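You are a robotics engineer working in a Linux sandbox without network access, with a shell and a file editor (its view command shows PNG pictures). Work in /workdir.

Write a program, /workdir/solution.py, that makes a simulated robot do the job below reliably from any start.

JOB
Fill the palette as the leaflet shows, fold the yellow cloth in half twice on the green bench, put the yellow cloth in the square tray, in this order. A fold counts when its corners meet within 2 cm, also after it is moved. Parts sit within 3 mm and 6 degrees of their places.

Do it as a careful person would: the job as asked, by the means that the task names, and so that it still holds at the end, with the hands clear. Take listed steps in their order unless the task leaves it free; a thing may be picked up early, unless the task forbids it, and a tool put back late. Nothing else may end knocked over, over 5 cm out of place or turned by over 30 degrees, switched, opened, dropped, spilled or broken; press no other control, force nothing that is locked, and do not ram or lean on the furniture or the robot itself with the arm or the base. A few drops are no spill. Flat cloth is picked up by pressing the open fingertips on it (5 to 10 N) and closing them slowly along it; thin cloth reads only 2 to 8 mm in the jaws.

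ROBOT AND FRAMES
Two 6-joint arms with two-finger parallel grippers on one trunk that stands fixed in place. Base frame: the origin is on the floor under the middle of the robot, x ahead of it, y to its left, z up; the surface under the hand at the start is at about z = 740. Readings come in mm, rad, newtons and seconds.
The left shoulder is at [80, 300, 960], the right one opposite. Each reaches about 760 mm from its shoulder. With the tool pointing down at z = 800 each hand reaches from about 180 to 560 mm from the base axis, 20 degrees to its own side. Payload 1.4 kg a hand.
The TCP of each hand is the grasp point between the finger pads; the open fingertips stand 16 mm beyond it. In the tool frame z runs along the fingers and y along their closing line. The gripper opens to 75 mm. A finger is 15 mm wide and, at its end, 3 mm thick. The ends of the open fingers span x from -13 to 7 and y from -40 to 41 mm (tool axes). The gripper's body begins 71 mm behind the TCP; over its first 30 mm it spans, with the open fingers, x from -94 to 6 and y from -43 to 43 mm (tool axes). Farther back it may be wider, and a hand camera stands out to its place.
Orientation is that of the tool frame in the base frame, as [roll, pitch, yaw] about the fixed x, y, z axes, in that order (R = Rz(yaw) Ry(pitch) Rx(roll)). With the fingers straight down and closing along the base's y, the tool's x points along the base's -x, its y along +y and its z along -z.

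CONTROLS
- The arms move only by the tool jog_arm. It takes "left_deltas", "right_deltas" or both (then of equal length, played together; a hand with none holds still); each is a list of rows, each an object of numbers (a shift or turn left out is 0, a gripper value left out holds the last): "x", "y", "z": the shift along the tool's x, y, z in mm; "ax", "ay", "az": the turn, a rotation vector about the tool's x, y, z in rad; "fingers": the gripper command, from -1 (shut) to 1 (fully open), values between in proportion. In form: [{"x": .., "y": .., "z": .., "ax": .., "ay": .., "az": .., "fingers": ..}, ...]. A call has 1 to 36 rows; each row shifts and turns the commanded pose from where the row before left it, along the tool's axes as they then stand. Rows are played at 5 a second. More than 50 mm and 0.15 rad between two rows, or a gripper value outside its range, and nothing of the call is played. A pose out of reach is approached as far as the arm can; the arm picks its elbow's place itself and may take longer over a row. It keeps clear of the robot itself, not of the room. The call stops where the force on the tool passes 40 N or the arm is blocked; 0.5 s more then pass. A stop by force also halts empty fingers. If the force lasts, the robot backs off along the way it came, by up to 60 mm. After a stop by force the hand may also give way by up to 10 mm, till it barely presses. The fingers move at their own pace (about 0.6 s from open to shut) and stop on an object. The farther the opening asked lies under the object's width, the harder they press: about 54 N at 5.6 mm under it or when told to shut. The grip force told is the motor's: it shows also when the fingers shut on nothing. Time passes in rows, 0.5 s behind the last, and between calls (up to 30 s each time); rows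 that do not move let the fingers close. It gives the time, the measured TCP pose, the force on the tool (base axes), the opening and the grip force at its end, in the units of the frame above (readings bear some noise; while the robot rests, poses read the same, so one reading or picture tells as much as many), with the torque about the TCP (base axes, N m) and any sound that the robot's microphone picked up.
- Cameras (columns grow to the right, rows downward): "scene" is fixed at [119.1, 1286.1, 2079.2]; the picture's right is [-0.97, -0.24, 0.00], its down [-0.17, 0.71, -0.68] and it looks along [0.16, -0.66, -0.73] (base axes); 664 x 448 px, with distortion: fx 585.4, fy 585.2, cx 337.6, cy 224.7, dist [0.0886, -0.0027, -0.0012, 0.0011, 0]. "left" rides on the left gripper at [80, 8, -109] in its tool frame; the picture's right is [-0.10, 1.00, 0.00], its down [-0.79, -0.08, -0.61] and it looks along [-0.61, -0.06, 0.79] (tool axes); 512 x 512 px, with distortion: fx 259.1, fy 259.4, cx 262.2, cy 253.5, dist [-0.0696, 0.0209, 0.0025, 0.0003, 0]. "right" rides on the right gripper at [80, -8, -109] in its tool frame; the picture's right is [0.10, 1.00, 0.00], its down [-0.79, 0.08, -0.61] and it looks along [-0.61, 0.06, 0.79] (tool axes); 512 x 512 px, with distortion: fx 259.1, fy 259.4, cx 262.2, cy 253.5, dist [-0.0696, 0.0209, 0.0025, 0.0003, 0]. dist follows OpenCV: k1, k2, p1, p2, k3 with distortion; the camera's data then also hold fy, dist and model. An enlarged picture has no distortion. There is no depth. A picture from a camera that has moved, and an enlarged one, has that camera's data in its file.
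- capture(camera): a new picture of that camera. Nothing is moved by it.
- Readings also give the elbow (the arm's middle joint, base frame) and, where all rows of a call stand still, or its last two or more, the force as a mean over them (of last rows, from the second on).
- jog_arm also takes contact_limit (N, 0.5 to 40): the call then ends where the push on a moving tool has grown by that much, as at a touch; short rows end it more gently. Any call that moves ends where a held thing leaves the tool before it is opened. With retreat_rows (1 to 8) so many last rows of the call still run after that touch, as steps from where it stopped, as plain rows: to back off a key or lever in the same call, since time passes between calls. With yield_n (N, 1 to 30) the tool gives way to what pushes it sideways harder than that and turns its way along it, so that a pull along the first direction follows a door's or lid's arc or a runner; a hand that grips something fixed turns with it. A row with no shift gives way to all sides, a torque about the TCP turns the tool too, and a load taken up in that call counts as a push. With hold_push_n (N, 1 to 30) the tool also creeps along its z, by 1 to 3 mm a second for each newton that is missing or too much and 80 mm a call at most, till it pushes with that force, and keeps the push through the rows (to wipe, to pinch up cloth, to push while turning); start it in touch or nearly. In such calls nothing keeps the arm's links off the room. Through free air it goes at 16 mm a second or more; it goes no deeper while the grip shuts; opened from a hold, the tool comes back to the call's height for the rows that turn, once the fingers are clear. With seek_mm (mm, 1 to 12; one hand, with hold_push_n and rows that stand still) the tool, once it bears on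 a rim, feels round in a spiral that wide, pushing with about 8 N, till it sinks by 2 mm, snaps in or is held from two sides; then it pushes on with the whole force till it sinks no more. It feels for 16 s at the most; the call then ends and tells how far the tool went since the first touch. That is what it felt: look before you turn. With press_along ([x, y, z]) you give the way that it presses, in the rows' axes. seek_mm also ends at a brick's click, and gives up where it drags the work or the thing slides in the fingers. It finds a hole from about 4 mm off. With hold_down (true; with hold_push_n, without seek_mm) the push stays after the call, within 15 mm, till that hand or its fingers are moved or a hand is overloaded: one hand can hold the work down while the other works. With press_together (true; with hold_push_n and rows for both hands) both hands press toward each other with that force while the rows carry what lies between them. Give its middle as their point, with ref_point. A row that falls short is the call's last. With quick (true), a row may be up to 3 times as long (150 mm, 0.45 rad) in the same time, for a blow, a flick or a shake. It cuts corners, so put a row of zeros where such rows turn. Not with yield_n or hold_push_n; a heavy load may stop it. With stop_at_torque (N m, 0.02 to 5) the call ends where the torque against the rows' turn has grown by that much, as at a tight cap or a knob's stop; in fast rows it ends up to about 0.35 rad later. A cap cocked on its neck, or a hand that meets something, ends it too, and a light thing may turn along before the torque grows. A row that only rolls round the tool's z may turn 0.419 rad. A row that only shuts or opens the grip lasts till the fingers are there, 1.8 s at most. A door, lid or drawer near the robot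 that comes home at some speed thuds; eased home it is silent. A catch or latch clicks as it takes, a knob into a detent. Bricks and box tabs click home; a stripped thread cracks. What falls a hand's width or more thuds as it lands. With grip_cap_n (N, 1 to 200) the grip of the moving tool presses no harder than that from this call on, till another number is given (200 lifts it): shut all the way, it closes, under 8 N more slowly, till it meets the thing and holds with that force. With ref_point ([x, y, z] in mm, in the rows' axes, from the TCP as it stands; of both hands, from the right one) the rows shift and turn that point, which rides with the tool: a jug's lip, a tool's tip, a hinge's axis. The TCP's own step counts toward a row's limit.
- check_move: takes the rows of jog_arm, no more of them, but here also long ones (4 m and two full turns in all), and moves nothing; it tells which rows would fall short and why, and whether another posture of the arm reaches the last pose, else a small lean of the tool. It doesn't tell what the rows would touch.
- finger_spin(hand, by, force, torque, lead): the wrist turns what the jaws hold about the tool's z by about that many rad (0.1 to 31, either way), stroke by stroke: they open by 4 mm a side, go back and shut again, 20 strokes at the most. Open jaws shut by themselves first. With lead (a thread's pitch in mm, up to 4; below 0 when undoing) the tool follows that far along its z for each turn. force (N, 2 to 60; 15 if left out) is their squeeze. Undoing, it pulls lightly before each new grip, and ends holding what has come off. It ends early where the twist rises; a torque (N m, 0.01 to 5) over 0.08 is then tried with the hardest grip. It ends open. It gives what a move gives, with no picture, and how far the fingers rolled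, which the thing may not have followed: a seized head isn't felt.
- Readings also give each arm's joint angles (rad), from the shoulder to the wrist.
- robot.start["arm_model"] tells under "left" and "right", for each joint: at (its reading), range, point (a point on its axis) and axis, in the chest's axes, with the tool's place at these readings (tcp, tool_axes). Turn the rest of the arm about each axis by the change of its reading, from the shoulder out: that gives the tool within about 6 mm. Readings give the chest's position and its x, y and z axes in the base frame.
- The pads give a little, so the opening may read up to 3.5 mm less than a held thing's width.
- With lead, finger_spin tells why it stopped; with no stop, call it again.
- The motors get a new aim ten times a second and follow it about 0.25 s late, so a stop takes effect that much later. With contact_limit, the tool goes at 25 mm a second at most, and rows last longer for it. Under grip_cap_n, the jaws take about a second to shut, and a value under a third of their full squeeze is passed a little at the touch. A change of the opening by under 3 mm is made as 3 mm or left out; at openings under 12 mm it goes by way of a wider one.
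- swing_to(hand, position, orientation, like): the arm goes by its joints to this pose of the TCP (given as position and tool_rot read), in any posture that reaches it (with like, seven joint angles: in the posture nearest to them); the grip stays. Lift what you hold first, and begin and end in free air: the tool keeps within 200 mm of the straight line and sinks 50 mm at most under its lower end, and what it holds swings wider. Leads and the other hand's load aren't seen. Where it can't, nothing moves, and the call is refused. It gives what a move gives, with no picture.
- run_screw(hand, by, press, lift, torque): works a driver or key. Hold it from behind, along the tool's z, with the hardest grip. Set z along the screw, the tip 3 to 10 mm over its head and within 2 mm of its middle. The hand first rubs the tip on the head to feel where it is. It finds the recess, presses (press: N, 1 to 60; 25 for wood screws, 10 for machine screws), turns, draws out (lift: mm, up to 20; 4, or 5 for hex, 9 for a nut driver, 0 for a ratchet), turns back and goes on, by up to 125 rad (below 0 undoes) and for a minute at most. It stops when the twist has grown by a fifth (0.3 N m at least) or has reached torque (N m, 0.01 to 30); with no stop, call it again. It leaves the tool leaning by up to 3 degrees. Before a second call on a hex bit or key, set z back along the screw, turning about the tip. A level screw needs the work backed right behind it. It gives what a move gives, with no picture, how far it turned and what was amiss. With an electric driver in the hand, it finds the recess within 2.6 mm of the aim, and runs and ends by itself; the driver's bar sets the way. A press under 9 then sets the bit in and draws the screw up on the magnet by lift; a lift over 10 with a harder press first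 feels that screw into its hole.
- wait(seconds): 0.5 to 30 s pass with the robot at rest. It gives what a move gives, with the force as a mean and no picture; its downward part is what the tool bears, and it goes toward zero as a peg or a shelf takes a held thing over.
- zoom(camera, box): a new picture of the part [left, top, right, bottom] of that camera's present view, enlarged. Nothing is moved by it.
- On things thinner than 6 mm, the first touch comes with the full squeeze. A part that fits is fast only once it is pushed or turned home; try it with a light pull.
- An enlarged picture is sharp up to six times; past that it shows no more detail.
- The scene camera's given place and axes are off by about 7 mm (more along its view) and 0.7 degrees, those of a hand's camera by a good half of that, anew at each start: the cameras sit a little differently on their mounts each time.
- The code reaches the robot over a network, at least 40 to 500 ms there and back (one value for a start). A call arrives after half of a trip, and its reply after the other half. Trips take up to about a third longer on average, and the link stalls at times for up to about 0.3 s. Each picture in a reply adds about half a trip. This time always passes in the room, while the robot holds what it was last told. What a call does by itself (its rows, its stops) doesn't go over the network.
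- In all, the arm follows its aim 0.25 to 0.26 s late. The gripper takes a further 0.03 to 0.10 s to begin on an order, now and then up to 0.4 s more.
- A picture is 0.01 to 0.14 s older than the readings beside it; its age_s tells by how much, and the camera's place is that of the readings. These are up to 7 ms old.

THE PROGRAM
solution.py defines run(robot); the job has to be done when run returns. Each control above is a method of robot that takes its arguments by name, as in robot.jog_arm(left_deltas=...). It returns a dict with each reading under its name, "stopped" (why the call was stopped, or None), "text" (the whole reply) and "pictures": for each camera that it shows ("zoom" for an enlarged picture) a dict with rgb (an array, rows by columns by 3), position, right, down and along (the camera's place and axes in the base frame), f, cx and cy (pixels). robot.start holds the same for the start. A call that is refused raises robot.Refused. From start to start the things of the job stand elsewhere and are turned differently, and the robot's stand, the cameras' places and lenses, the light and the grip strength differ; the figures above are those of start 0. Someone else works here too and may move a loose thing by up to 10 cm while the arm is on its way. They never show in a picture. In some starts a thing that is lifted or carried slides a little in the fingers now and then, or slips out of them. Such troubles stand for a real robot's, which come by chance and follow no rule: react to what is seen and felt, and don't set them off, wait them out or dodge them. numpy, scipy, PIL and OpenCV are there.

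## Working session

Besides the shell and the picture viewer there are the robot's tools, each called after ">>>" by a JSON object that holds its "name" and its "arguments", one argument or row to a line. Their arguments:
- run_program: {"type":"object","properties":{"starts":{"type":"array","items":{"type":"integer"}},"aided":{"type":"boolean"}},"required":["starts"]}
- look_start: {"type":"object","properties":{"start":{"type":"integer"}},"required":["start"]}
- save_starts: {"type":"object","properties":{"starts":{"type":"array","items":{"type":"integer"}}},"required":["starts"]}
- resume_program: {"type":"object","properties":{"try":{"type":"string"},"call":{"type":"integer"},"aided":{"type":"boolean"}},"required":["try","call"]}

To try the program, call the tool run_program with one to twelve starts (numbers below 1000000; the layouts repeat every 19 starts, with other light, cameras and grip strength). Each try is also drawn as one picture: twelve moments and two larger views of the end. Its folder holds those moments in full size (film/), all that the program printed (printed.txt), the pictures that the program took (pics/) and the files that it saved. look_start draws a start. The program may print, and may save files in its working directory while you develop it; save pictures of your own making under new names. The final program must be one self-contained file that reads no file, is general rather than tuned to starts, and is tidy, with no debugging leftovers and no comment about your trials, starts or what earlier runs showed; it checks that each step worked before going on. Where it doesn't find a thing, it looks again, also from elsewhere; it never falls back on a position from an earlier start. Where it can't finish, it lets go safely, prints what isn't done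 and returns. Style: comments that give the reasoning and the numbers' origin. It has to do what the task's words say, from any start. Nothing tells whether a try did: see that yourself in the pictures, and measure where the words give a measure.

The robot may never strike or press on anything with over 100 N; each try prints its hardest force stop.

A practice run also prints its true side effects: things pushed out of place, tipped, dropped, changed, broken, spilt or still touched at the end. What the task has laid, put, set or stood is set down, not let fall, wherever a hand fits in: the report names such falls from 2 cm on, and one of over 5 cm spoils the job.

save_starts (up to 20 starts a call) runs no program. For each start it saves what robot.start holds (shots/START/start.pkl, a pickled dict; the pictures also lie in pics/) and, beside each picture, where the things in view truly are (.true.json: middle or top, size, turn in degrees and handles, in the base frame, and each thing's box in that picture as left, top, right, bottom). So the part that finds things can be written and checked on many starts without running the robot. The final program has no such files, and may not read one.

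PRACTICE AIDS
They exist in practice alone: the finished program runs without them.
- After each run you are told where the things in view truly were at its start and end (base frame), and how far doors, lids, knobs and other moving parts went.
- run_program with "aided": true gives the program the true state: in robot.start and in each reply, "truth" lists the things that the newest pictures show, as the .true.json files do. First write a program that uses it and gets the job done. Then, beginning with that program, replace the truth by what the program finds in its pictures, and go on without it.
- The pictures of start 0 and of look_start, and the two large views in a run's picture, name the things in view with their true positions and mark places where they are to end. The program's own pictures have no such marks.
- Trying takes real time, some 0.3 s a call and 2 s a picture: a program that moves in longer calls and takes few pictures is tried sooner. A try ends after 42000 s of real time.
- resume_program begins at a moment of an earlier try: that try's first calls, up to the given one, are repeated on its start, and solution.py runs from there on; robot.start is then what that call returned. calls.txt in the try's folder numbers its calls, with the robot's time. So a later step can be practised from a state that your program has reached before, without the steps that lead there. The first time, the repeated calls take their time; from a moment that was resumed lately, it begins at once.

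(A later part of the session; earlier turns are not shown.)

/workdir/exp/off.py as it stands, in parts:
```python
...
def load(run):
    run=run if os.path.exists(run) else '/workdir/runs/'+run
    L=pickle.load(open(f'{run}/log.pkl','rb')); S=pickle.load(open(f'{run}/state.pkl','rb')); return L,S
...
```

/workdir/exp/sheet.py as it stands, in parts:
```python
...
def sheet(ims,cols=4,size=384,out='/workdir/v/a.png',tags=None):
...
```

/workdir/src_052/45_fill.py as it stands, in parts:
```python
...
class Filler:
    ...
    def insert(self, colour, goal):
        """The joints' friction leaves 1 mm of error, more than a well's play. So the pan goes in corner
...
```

```bash
cd /workdir
for s in 19 6 2 14 28 38 44 47; do echo "== $s"; awk '/^FOLD2|^PAT2/{l=$0} /^slide to/{if(l){print l; l=""; on=1}} on{print} /^TRAY/{on=0}' runs/053_start$s/notes.txt | grep -v -e doubt -e area -e SEEN -e '  rim' | sed 's/ log [0-9]*//; s/array//g; s/  */ /g; s/ held.*//' | cut -c1-170; done
```

```text
== 19
PAT2 L1 [281, 200, 741] 2 [0, 4, 2] 3 [-10, 8, 7] 4 [-8, -8, 17] max 21 top 766.0
slide to [343. -95.7 745. ] -0.04
tray [ 343. -105. 745.] -0.05 true [345.0, -101.0, 755.0] -93.0
 PLOUGH right 40 w 3.9 down [1.8 3.4 0.7] slid [14.5 30.3 0.6] lean 0.0 -0.24 [[11, 15, 0], [11, 15, -1], [13, 16, -3], [6, 16, -6]] corner [-35.8 -34.5]
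 first on L1 [292, 215, 741] 2 [0, 4, 2] 3 [-8, 9, 4] 4 [-16, -10, 8] max 22 top 776.0
 pitched L1 [288, 197, 741] 2 [-1, 4, 2] 3 [-11, 3, 5] 4 [-24, -27, 11] max 40 top 787.0
 PLOUGH left 40 w 2.5 down [ 4. 3.8 10.3] slid [ 5.4 8.5 -7.2] lean 0.17 -0.34 [[4, -1, 0], [4, -1, 0], [11, 1, 1], [10, 2, 4]] corner [ 12.8 -35.8]
 lifted L1 [300, 173, 741] 2 [1, 4, 2] 3 [-3, 4, 8] 4 [-21, -20, 13] max 34 top 812.0
 wall L1 [311, 86, 741] 2 [0, 4, 2] 3 [-4, 5, 8] 4 [-30, -18, 9] max 38 top 818.0
 inside L1 [299, 4, 749] 2 [-1, 2, 4] 3 [-7, 2, 14] 4 [-36, -20, 6] max 42 top 810.0
 laid L1 [310, -21, 746] 2 [-1, 2, 2] 3 [-8, 7, 8] 4 [-39, -18, 7] max 44 top 789.0
 tips [([ 391.2, -181.4, 772.5]), ([ 289.3, -141. , 764.8])] pitch -0.52 0.47 tray [ 343. -105. 745.] [345.0, -101.0, 755.0] w 2.5 3.6
TRAY L1 [309, -19, 746] 2 [-1, 2, 1] 3 [-8, 6, 8] 4 [-39, -18, 4] max 43 top 773.0
== 6
FOLD2 L1 [276, 195, 741] 2 [5, 9, 1] 3 [2, 9, 10] 4 [6, 8, 11] max 15 top 761.0
slide to [355. -94. 745.] 0.0
tray [ 358. -102. 745.] 0.0 true [359.0, -98.0, 755.0] -90.0
 PLOUGH right 40 w 8.6 down [0.6 3.2 0.5] slid [ 7. 21.9 -0.3] lean 0.0 -0.2 [[4, 8, 0], [3, 7, 0], [2, 7, -1], [0, 6, 1]] corner [-33. -35.7]
 first on L1 [281, 207, 741] 2 [4, 7, 1] 3 [0, 7, 10] 4 [2, 5, 12] max 13 top 773.0
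 pitched L1 [280, 196, 741] 2 [4, 7, 1] 3 [1, 7, 10] 4 [-14, -18, 10] max 32 top 791.0
 PLOUGH left 40 w 3.0 down [ 2.8 1.6 10.9] slid [ 0.3 10.1 -7.8] lean 0.17 -0.3 [[4, -2, 0], [4, -1, 0], [4, -1, 0], [3, -1, -1]] corner [ 15.4 -32.8]
 lifted L1 [291, 176, 741] 2 [5, 6, 1] 3 [2, 7, 10] 4 [-17, -15, 9] max 31 top 810.0
 wall L1 [315, 92, 741] 2 [6, 6, 0] 3 [3, 6, 11] 4 [-25, -15, 7] max 38 top 817.0
 inside L1 [313, 3, 749] 2 [5, 3, 7] 3 [4, 3, 16] 4 [-27, -17, 3] max 39 top 807.0
 laid L1 [318, -19, 746] 2 [7, 6, 1] 3 [5, 6, 12] 4 [-26, -16, 6] max 40 top 790.0
 tips [([ 407.3, -173.1, 772.6]), ([ 306.8, -144.5, 765.8])] pitch -0.53 0.47 tray [ 358. -102. 745.] [359.0, -98.0, 755.0] w 2.9 8.2
TRAY L1 [318, -19, 746] 2 [6, 5, 1] 3 [4, 6, 12] 4 [-27, -16, 4] max 39 top 770.0
== 2
PAT2 L1 [268, 233, 741] 2 [3, 10, 0] 3 [-8, 17, 8] 4 [-16, 7, 11] max 22 top 761.0
slide to [320.9 -57.9 745. ] -0.07
tray [334. -63. 745.] -0.1 true [333.0, -59.0, 755.0] -95.0
slide to [320.9 -57.9 745. ] -0.07
tray [328. -63. 745.] -0.1 true [327.0, -59.0, 755.0] -95.0
 PLOUGH right 40 w 3.8 down [-0.1 2.1 1.1] slid [ 8.7 23.4 0.4] lean 0.0 -0.27 [[6, 8, 0], [7, 8, 0], [7, 8, 2], [7, 5, -4]] corner [-34.7 -32.2]
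 first on L1 [274, 241, 741] 2 [4, 10, 0] 3 [-7, 17, 10] 4 [-15, 4, 7] max 21 top 769.0
TROUBLE a point is out of reach [('attempt', 2672), ('put_in_tray', 2472), ('sideways', 2327)]
 TOP [286. 212.4 745. ] w 2.3
 over L1 [276, 247, 741] 2 [5, 9, 4] 3 [-46, 12, 0] 4 [-19, -22, 184] max 189 top 952.0
 over L1 [261, 3, 910] 2-1 [115, 36, -119] | L4 [293, 39, 1129] 3-4 [-15, -41, -199] d [169, 204] top 1173.0
 over L1 [394, -20, 746] 2-1 [19, 65, 6] | L4 [416, 24, 969] 3-4 [-7, -24, -203] d [68, 205] top 1006.0
 over L1 [424, -24, 787] 2 [-26, 70, -46] 3 [19, 28, -12] 4 [137, 26, -40] max 169 top 794.0
tray [328. -63. 745.] -0.08 true [327.0, -59.0, 755.0] -95.0
room [439. 65. 740.] end -399
slide to [ 371. -274. 745.] 0.0
tray [ 364. -279. 745.] 0.0 true [361.0, -276.0, 755.0] -90.0
TAKE [('left', True, 0.9, 0, 83), ('right', False, 0.4, 2, 72)]
 sight right False [631.6 3.8 740. ] [ 1.1 13.2 0. ] true [-71.6 -1.8 7. ]
 call 403 jog_arm stopped in row 14 (right hand): the
 call 404 jog_arm None [('right hand out of reach, approached as far as the arm can', 'row 4 (row 4: the arm is stretched; short by 0.0 mm and 0.0 rad)')]
 pinch right slid [36.4 27.6 -0.2] w 2.1 2.1 lean 0.63 yaw 52
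 sight left True [397.7 124.4 740. ] [22.1 15.2 0. ] true [-33.7 -27.4 1. ]
 pinch left slid [17.6 -4.9 5.3] w 2.1 2.1 lean 0.42 yaw -14
 hang [[356, 206, 1010], [329, 14, 916], [304, -154, 1055], [332, -28, 855]] d [ 74 215 219 238 282 367] 0.13 1099.0
 half 123 154 [-23, 43]
 laid [[574, 195, 741], [481, 8, 745], [543, -156, 776], [445, -35, 756]] d [ 57 157 178 209 264 354] 0.31 825.0
TAKE [('left', False, 1.5, 0, 7), ('right', True, 1.2, 3, 16)]
 sight left False [569.6 190.4 740. ] [-7.2 -3.7 0. ] true [-5.6 -3.4 1. ]
 call 456 jog_arm stopped in row 8 (left hand): the
 pinch left slid [ 1.2 -1. 3.2] w 2.1 2.1 lean 0.42 yaw -86
 sight right True [445.2 -35.5 740. ] [1.4 2.9 0. ] true [-0.2 -0.5 16. ]
 pinch right slid [11.6 2.9 -1.2] w 2.1 2.1 lean 0.14 yaw 53
 hang [[532, 214, 1062], [565, 221, 812], [542, -74, 768], [532, -74, 1075]] d [252 288 299 307 397 412] 0.11 1075.0
 half 136 154 [14, 34]
 laid [[288, 218, 785], [482, 220, 753], [541, -82, 741], [300, -67, 794]] d [197 247 285 308 342 395] 0.72 796.0
TAKE [('left', True, 1.0, 1, 14), ('right', True, 1.0, 2, 2)]
 sight left True [484.6 222.9 740. ] [-2.3 -4.9 0. ] true [-2.6 -2.9 13. ]
 pinch left slid [1.1 0.2 3.1] w 2.9 2.9 lean 0.07 yaw -79
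 sight right True [540.9 -80.2 740. ] [4.7 5.7 0. ] true [3.1 4.2 1. ]
 pinch right slid [ 0.9 2.3 -1. ] w 2.1 2.1 lean 0.21 yaw 101
 hang [[318, 240, 789], [336, 209, 1064], [334, -87, 1054], [304, -59, 770]] d [277 287 296 300 399 421] 0.13 1067.0
 half 130 131 [25, 27]
 laid [[297, 231, 741], [564, 207, 783], [566, -89, 778], [301, -71, 763]] d [266 271 296 303 383 420] 0.88 792.0
TAKE [('left', True, 1.0, 0, 2), ('right', True, 1.0, 3, 23)]
 sight left True [298. 231.7 740. ] [-1.2 -2.8 0. ] true [-1. -0.7 1. ]
 pinch left slid [9.3 0.4 2.9] w 2.5 2.5 lean 0.0 yaw -90
 sight right True [300.1 -68.4 740. ] [ 1.7 -7.3 0. ] true [-1.1 0.4 23. ]
 pinch right slid [1. 2.4 2.3] w 2.5 2.5 lean 0.21 yaw 90
 hang [[284, 212, 1054], [265, 201, 776], [261, -109, 792], [266, -76, 1060]] d [270 279 289 310 397 415] 0.1 1069.0
 half 129 131 [25, 27]
 back L1 [291, 200, 751] 2-1 [145, 12, 99] | L4 [305, -109, 751] 3-4 [114, 32, 109] d [176, 161] top 868.0
 sight left tip [283.6 196. 741.5] edges [([284.9, 156.7, 741.5]), ([325.4, 206.1, 741.5])] true [291. 200. 751.]
 sight right tip [ 302.8 -108. 741.5] edges [([299.4, -63.4, 741.5]), ([ 342.2, -109.1, 741.5])] true [ 305. -109. 751.]
 near L1 [291, 200, 751] 2-1 [66, 3, 66] | L4 [305, -109, 751] 3-4 [44, 22, 74] d [93, 89] top 833.0
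 sight left tip [286.3 195.1 741.5] edges [([286.6, 152.7, 741.5]), ([329.4, 205.5, 741.5])] true [291. 200. 751.]
 sight right tip [ 304.5 -106.1 741.5] edges [([300. , -63.7, 741.5]), ([ 344.5, -108.1, 741.5])] true [ 305. -109. 750.]
 over L1 [293, 203, 751] 2-1 [21, -2, 0] | L4 [307, -110, 753] 3-4 [9, 23, 11] d [21, 27] top 765.0
 tips [([314.2, 181.8, 751.1]), ([323.7, -75.3, 750.2])] floor [743, 742]
DROPPED L1 [289, 206, 744] 2-1 [-9, -4, 4] | L4 [300, -111, 746] 3-4 [-4, 21, 22] d [11, 31] top 768.0
PAT L1 [289, 206, 743] 2-1 [-10, -5, 4] | L4 [299, -110, 746] 3-4 [-5, 20, 22] d [12, 30] top 768.0
 GAP 118 12 seen 12
 GAP 119 26 seen 26
FOLD1 L1 [289, 206, 743] 2-1 [-10, -5, 4] | L4 [299, -110, 746] 3-4 [-5, 20, 22] d [12, 30] top 768.0
 PLOUGH left 40 w 2.7 down [2. 0.8 5.3] slid [-1.4 18.2 0. ] lean 0.05 0.04 [[-2, -6, 0], [-2, -6, 0], [-1, 12, -2], [11, 26, 13]] corner [-26.7 -35.8]
 lifted L1 [287, 201, 743] 2-1 [-10, -6, 4] | L4 [304, -59, 776] 3-4 [-15, 17, 7] d [12, 24] top 784.0

 PLOUGH right 38 w 2.1 down [ 2.6 2.6 -0.2] slid [-1.6 21.2 -0.2] lean 0.2 0.04 [[2, 1, -1], [2, 2, -1], [1, 0, -1], [0, 0, 0]] corner [ 18.6 -33.8]
 up L1 [289, 202, 742] 2-1 [-10, -5, 4] | L4 [302, -32, 805] 3-4 [-13, 19, -7] d [12, 24] top 813.0

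 sight left tip [280.4 190.8 741.5] edges [([283.1, 147.3, 741.5]), ([321.8, 201.4, 741.5])] true [278. 194. 747.]
 close L1 [288, 199, 743] 2 [-10, -5, 4] 3 [5, -33, 44] 4 [16, -52, 53] max 76 top 809.0
 lower [281.2 196.2 740. ] seen [281.1 199.8 740. ] holds [ 30.1 -25.6]
 over L1 [289, 204, 741] 2 [-10, -4, 8] 3 [1, 0, 12] 4 [13, -18, 22] max 31 top 779.0
 tips [([318.3, 175.3, 754.6]), ([407.2, 160.8, 763.4])] pitch -0.72 0.64
 right off L1 [278, 205, 741] 2 [-11, -4, 7] 3 [-11, -2, 18] 4 [4, -20, 25] max 32 top 778.0
 free L1 [278, 205, 741] 2 [-12, -4, 0] 3 [-25, -9, 2] 4 [-5, -6, 15] max 27 top 783.0
FOLD2 L1 [278, 205, 741] 2 [-12, -4, 0] 3 [-25, -9, 2] 4 [-5, -6, 15] max 27 top 783.0
 GAP 130 25 seen 24
 GAP 131 27 seen 25
 patting L1 [277, 205, 741] 2 [-11, -5, 0] 3 [-26, -10, 5] 4 [-5, -6, 12] max 28 top 781.0
 tips [298.5 178.6 746.3]
PAT2 L1 [277, 205, 741] 2 [-11, -4, 0] 3 [-26, -10, 1] 4 [-7, -6, 11] max 28 top 767.0
 GAP 132 28 seen 27
 GAP 133 29 seen 28
PAT2 L1 [277, 205, 741] 2 [-11, -4, 0] 3 [-26, -10, 1] 4 [-7, -6, 11] max 28 top 767.0
slide to [397.2 -81.8 745. ] 0.2
tray [388. -87. 745.] 0.21 true [385.0, -85.0, 755.0] -78.0
 PLOUGH right 40 w 3.8 down [-0.4 3.4 1.5] slid [-0.1 20.2 -0.1] lean 0.0 -0.0 [[9, 10, 0], [8, 11, 0], [9, 12, -1], [7, 7, 1]] corner [-25.1 -41.6]
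 first on L1 [287, 217, 741] 2 [-11, -3, 0] 3 [-26, -7, 0] 4 [-9, -9, 12] max 27 top 768.0
 pitched L1 [281, 200, 741] 2 [-12, -3, 0] 3 [-26, -10, 1] 4 [-11, -23, 12] max 28 top 781.0
 PLOUGH left 40 w 4.2 down [-3.8 4. 4.2] slid [3.9 9.1 0.3] lean 0.17 -0.1 [[2, 0, 0], [3, 0, 0], [5, 2, 1], [5, 0, 0]] corner [ 27.5 -31. ]
 lifted L1 [293, 177, 741] 2 [-12, -2, 0] 3 [-24, -6, 2] 4 [-11, -22, 12] max 27 top 810.0
 wall L1 [324, 95, 741] 2 [-11, 0, 0] 3 [-24, -1, 1] 4 [-15, -17, 11] max 25 top 816.0
 inside L1 [337, 2, 770] 2 [-9, 1, 4] 3 [-20, 0, 8] 4 [-12, -17, 11] max 24 top 808.0
 laid L1 [343, -9, 746] 2 [-9, -1, 0] 3 [-21, -2, 2] 4 [-12, -12, 14] max 22 top 787.0
 tips [([ 444.4, -146.6, 768.9]), ([ 354.2, -138.5, 767. ])] pitch -0.52 0.47 tray [388. -87. 745.] [381.0, -95.0, 755.0] w 3.8 3.6
TRAY L1 [342, -11, 746] 2 [-9, -1, 0] 3 [-21, -3, 2] 4 [-12, -12, 14] max 22 top 771.0
== 14
FOLD2 L1 [263, 201, 741] 2 [4, 7, 0] 3 [-3, -5, 11] 4 [24, -9, 21] max 33 top 770.0
slide to [419.9 -64.3 745. ] 0.27
tray [406. -69. 745.] 0.29 true [409.0, -64.0, 755.0] -74.0
slide to [419.9 -64.3 745. ] 0.27
tray [415. -69. 745.] 0.26 true [416.0, -62.0, 755.0] -74.0
 PLOUGH right 34 w 4.2 down [-1.8 1.8 1.1] slid [ 3. 20.7 0.3] lean 0.0 0.07 [[1, 4, 0], [2, 4, 0], [1, 4, 0], [2, 4, 0]] corner [-21.4 -35.8]
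 first on L1 [264, 206, 741] 2 [5, 8, 0] 3 [-3, -4, 11] 4 [24, -10, 21] max 34 top 770.0
 pitched L1 [263, 188, 741] 2 [4, 7, 0] 3 [-3, -4, 14] 4 [22, -25, 21] max 42 top 776.0
 PLOUGH left 34 w 6.5 down [ 1.2 6.2 13.7] slid [ 2.7 4.2 -11.1] lean 0.17 -0.03 [[4, 2, 0], [5, 1, 1], [7, 6, 2], [5, 1, -1]] corner [ 24.8 -25.5]
 lifted L1 [293, 179, 741] 2 [5, 5, 0] 3 [-1, 2, 10] 4 [15, -29, 18] max 40 top 799.0
 wall L1 [333, 99, 741] 2 [5, 6, 0] 3 [-6, 9, 2] 4 [6, -18, 21] max 35 top 813.0
 inside L1 [346, 21, 748] 2 [4, 5, 4] 3 [-7, 2, 20] 4 [10, -30, 17] max 38 top 804.0
 laid L1 [357, -1, 746] 2 [4, 6, 0] 3 [-8, 7, 9] 4 [8, -28, 18] max 40 top 783.0
 tips [([ 485.1, -127.1, 772.5]), ([ 374.3, -124.5, 762.8])] pitch -0.53 0.46 tray [415. -69. 745.] [416.0, -63.0, 755.0] w 3.4 3.4
TRAY L1 [356, -1, 746] 2 [4, 7, 0] 3 [-8, 7, 8] 4 [9, -27, 18] max 39 top 778.0
== 28
PAT2 L1 [257, 220, 741] 2 [1, 5, 2] 3 [-9, -17, 0] 4 [3, -14, 16] max 24 top 761.0
slide to [359.1 -73.6 745. ] 0.08
tray [361. -78. 745.] 0.08 true [361.0, -76.0, 755.0] -86.0
 PLOUGH right 40 w 3.5 down [-0.5 1.4 0.8] slid [ 7.6 25.3 0.4] lean 0.0 -0.12 [[11, 12, 2], [11, 13, 2], [10, 13, 1], [10, 13, 0]] corner [-29.2 -36.5]
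 first on L1 [268, 233, 744] 2 [1, 5, 3] 3 [-10, -17, 0] 4 [3, -15, 15] max 25 top 771.0
 pitched L1 [261, 219, 744] 2 [-2, 2, 2] 3 [-11, -21, -1] 4 [1, -19, 15] max 25 top 775.0
 PLOUGH left 40 w 3.3 down [1.2 1.8 4.6] slid [ 8. 21.8 3. ] lean 0.17 -0.22 [[-3, -1, -1], [-3, -1, -1], [-1, -1, -1], [-2, -1, 0]] corner [ 19.7 -31.4]
 lifted L1 [272, 193, 741] 2 [-2, 3, 2] 3 [-13, -19, 1] 4 [0, -17, 17] max 25 top 806.0
 wall L1 [293, 108, 741] 2 [-1, 3, 2] 3 [-14, -18, 1] 4 [-7, -11, 17] max 25 top 811.0
 inside L1 [302, 24, 753] 2 [-5, -1, 1] 3 [-16, -8, 1] 4 [-13, -20, 17] max 29 top 804.0
 laid L1 [305, -1, 750] 2 [-4, -2, 2] 3 [-14, -9, 3] 4 [-11, -20, 22] max 32 top 782.0
 tips [([ 411.2, -134.6, 768.6]), ([ 318.8, -131.8, 768.2])] pitch -0.52 0.48 tray [361. -78. 745.] [361.0, -76.0, 755.0] w 3.3 3.1
TRAY L1 [305, -1, 751] 2 [-4, -2, 2] 3 [-15, -9, 3] 4 [-12, -22, 20] max 32 top 771.0
== 38
FOLD2 L1 [279, 198, 741] 2 [-1, 4, 1] 3 [-10, 6, 8] 4 [-10, -1, 12] max 16 top 763.0
slide to [359.8 -93.2 745. ] 0.02
tray [ 361. -108. 745.] 0.0 true [361.0, -102.0, 755.0] -90.0
slide to [359.8 -93.2 745. ] 0.02
tray [ 361. -105. 745.] 0.0 true [362.0, -101.0, 755.0] -90.0
 PLOUGH right 40 w 3.6 down [1.5 4.3 0.8] slid [ 7.4 22.2 0.3] lean 0.0 -0.18 [[6, 8, 0], [6, 9, 0], [5, 9, -1], [5, 9, -2]] corner [-33.5 -37.3]
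 first on L1 [285, 207, 741] 2 [-1, 5, 1] 3 [-12, 7, 7] 4 [-11, 1, 9] max 16 top 773.0
 pitched L1 [275, 183, 741] 2 [-1, 4, 1] 3 [-12, 3, 7] 4 [-11, -11, 10] max 20 top 784.0
 PLOUGH left 40 w 4.0 down [1. 7.2 4.7] slid [-4.4 5.9 0.1] lean 0.17 -0.28 [[0, -1, 0], [0, 0, 0], [0, 0, 0], [-1, 0, 0]] corner [ 17.6 -38.1]
 lifted L1 [263, 160, 741] 2 [-1, 5, 1] 3 [-12, 4, 7] 4 [-11, -9, 11] max 20 top 814.0
 wall L1 [286, 70, 741] 2 [-1, 5, 1] 3 [-12, 8, 5] 4 [-13, -3, 11] max 18 top 818.0
 inside L1 [294, -16, 746] 2 [2, 4, 1] 3 [-11, 9, 8] 4 [-11, 4, 10] max 16 top 811.0
 laid L1 [297, -45, 746] 2 [2, 4, 1] 3 [-12, 8, 6] 4 [-11, 4, 10] max 16 top 789.0
 tips [([ 397. , -180.2, 773.7]), ([ 322.7, -152.9, 763.1])] pitch -0.52 0.45 tray [ 361. -105. 745.] [361.0, -101.0, 755.0] w 3.2 3.2
TRAY L1 [297, -45, 746] 2 [1, 5, 1] 3 [-12, 9, 6] 4 [-11, 5, 10] max 16 top 782.0
== 44
FOLD2 L1 [260, 197, 741] 2 [0, 8, 2] 3 [0, 5, 7] 4 [8, -1, 10] max 14 top 765.0
slide to [351.6 -96.5 745. ] 0.04
tray [ 352. -111. 745.] 0.0 true [354.0, -103.0, 755.0] -88.0
slide to [351.6 -96.5 745. ] 0.04
tray [ 352. -108. 745.] 0.0 true [356.0, -103.0, 755.0] -88.0
 PLOUGH right 40 w 3.6 down [-0.4 2.5 0.6] slid [ 9.8 24.4 0.4] lean 0.0 -0.16 [[3, 9, 0], [4, 7, 0], [4, 9, -2], [-5, 4, 0]] corner [-30.9 -36.1]
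 first on L1 [263, 207, 741] 2 [1, 5, 2] 3 [1, 5, 5] 4 [-2, -8, 11] max 16 top 770.0
 pitched L1 [260, 190, 741] 2 [0, 6, 2] 3 [0, 4, 6] 4 [-16, -26, 5] max 36 top 786.0
 PLOUGH left 40 w 3.1 down [1.9 4.2 4. ] slid [ 6.4 14.6 0.5] lean 0.17 -0.26 [[6, 0, 0], [6, -1, 0], [9, 0, 0], [8, 0, 1]] corner [ 17.5 -34.8]
 lifted L1 [270, 169, 741] 2 [0, 6, 2] 3 [4, 4, 7] 4 [-17, -23, 8] max 34 top 810.0
 wall L1 [283, 80, 741] 2 [1, 6, 2] 3 [4, 5, 6] 4 [-24, -25, 4] max 41 top 816.0
 inside L1 [284, -1, 748] 2 [0, 0, 4] 3 [1, 1, 10] 4 [-30, -30, 0] max 45 top 812.0
 laid L1 [292, -27, 747] 2 [0, 0, 2] 3 [1, 1, 6] 4 [-31, -30, 0] max 45 top 792.0
 tips [([ 403.1, -173.1, 768.9]), ([ 307.4, -154.7, 767.4])] pitch -0.52 0.49 tray [ 352. -108. 745.] [356.0, -103.0, 755.0] w 3.0 3.4
TRAY L1 [292, -27, 747] 2 [0, 1, 2] 3 [1, 1, 6] 4 [-31, -29, 0] max 44 top 763.0
PAT2 L1 [260, 194, 741] 2 [1, 5, 1] 3 [1, 7, 2] 4 [3, -14, 16] max 25 top 764.0
slide to [399.4 -85.2 745. ] 0.2
tray [382. -96. 745.] 0.24 true [384.0, -91.0, 755.0] -77.0
slide to [399.4 -85.2 745. ] 0.2
tray [391. -96. 745.] 0.21 true [394.0, -89.0, 755.0] -78.0
 PLOUGH right 40 w 3.4 down [-1.1 1.6 0.6] slid [ 3. 19.9 0. ] lean 0.0 0.0 [[4, 9, 0], [4, 8, 0], [5, 8, 0], [3, 5, 0]] corner [-24.2 -40. ]
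 first on L1 [265, 206, 741] 2 [1, 4, 1] 3 [2, 7, 2] 4 [1, -17, 16] max 28 top 768.0
 pitched L1 [271, 188, 741] 2 [2, 4, 1] 3 [3, 6, 2] 4 [3, -20, 16] max 30 top 781.0
 PLOUGH left 40 w 4.7 down [ 1.4 1.6 10.9] slid [-7.2 16. -6.6] lean 0.17 0.2 [[3, 0, 0], [2, 0, 0], [2, 0, 0], [2, -1, 1]] corner [ 32.8 -29.3]
 lifted L1 [285, 170, 741] 2 [2, 4, 1] 3 [3, 6, 2] 4 [-1, -19, 16] max 29 top 807.0
 wall L1 [311, 83, 741] 2 [2, 3, 1] 3 [1, 6, 2] 4 [-4, -14, 12] max 23 top 814.0
 inside L1 [326, 1, 751] 2 [2, 1, 8] 3 [-2, 0, 14] 4 [-6, -15, 12] max 20 top 808.0
 laid L1 [333, -24, 746] 2 [0, 4, 2] 3 [-2, 6, 3] 4 [-7, -15, 16] max 25 top 789.0
 tips [([ 447.8, -155.3, 770.5]), ([ 356.7, -146.3, 766.7])] pitch -0.51 0.47 tray [391. -96. 745.] [394.0, -91.0, 755.0] w 4.4 3.2
TRAY L1 [332, -23, 746] 2 [1, 3, 1] 3 [-1, 5, 3] 4 [-6, -16, 16] max 25 top 778.0
== 47
FOLD2 L1 [271, 222, 744] 2 [3, 6, 3] 3 [-4, 0, 6] 4 [1, -6, 13] max 16 top 759.0
slide to [370.2 -70.5 745. ] 0.07
tray [370. -75. 745.] 0.05 true [370.0, -74.0, 755.0] -86.0
 PLOUGH right 40 w 2.3 down [-0.1 1.5 1.1] slid [ 7.3 24.3 0.4] lean 0.0 -0.13 [[4, 16, -3], [5, 16, 0], [3, 18, -1], [-12, -3, -4]] corner [-30.1 -36.2]
 first on L1 [275, 238, 741] 2 [4, 6, 6] 3 [-5, 2, 7] 4 [-16, -24, 9] max 36 top 765.0
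 pitched L1 [274, 231, 742] 2 [3, 6, 4] 3 [-5, 1, 7] 4 [-25, -41, 3] max 55 top 782.0
 PLOUGH left 40 w 3.1 down [2.1 1.2 3.4] slid [ 1.4 15.5 -0.2] lean 0.17 -0.23 [[-1, -1, 0], [0, -2, 0], [0, -1, -1], [-1, -2, 1]] corner [ 18.4 -31.3]
 lifted L1 [289, 211, 743] 2 [4, 6, 4] 3 [-4, 2, 6] 4 [-33, -39, 2] max 58 top 808.0
 wall L1 [322, 128, 742] 2 [5, 5, 4] 3 [-4, 2, 7] 4 [-52, -45, -1] max 76 top 821.0
 inside L1 [324, 28, 771] 2 [5, 4, 8] 3 [-3, 1, 13] 4 [-52, -28, -21] max 72 top 807.0
 laid L1 [329, 17, 751] 2 [3, 4, 2] 3 [-4, 3, 10] 4 [-53, -43, -1] max 73 top 787.0
 tips [([ 423.1, -131.9, 767.7]), ([ 324.9, -128.9, 769.8])] pitch -0.53 0.48 tray [370. -75. 745.] [370.0, -74.0, 755.0] w 2.6 2.3
TRAY L1 [330, 17, 751] 2 [3, 4, 2] 3 [-5, 3, 9] 4 [-53, -42, 0] max 72 top 768.0
```

```bash
cd /workdir; cat > exp/showtray.py <<'EOF'
import sys,pickle
sys.path.insert(0,'/workdir/exp'); from sheet import sheet
ims=[];tags=[]
for s in sys.argv[2].split(','):
    L=pickle.load(open(f'/workdir/runs/{sys.argv[1]}_start{s}/log.pkl','rb'))
    k=[i for i,l in enumerate(L) if l['tag']=='tray' and l['cam']=='scene'][0]
    e=[i for i,l in enumerate(L) if l['tag']=='intray'][0]
    for i in [k-2,k-1,k,k+1,k+2,k+3,e+1,e+4]: ims.append(L[i]['pic']['rgb'][:,:,::-1]); tags.append(f"s{s} {i} {L[i]['cam'][0]}")
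sheet(ims,8,240,tags=tags)
EOF
python3 exp/showtray.py 053 19,6,38,44,47
```

```text
(no output)
```

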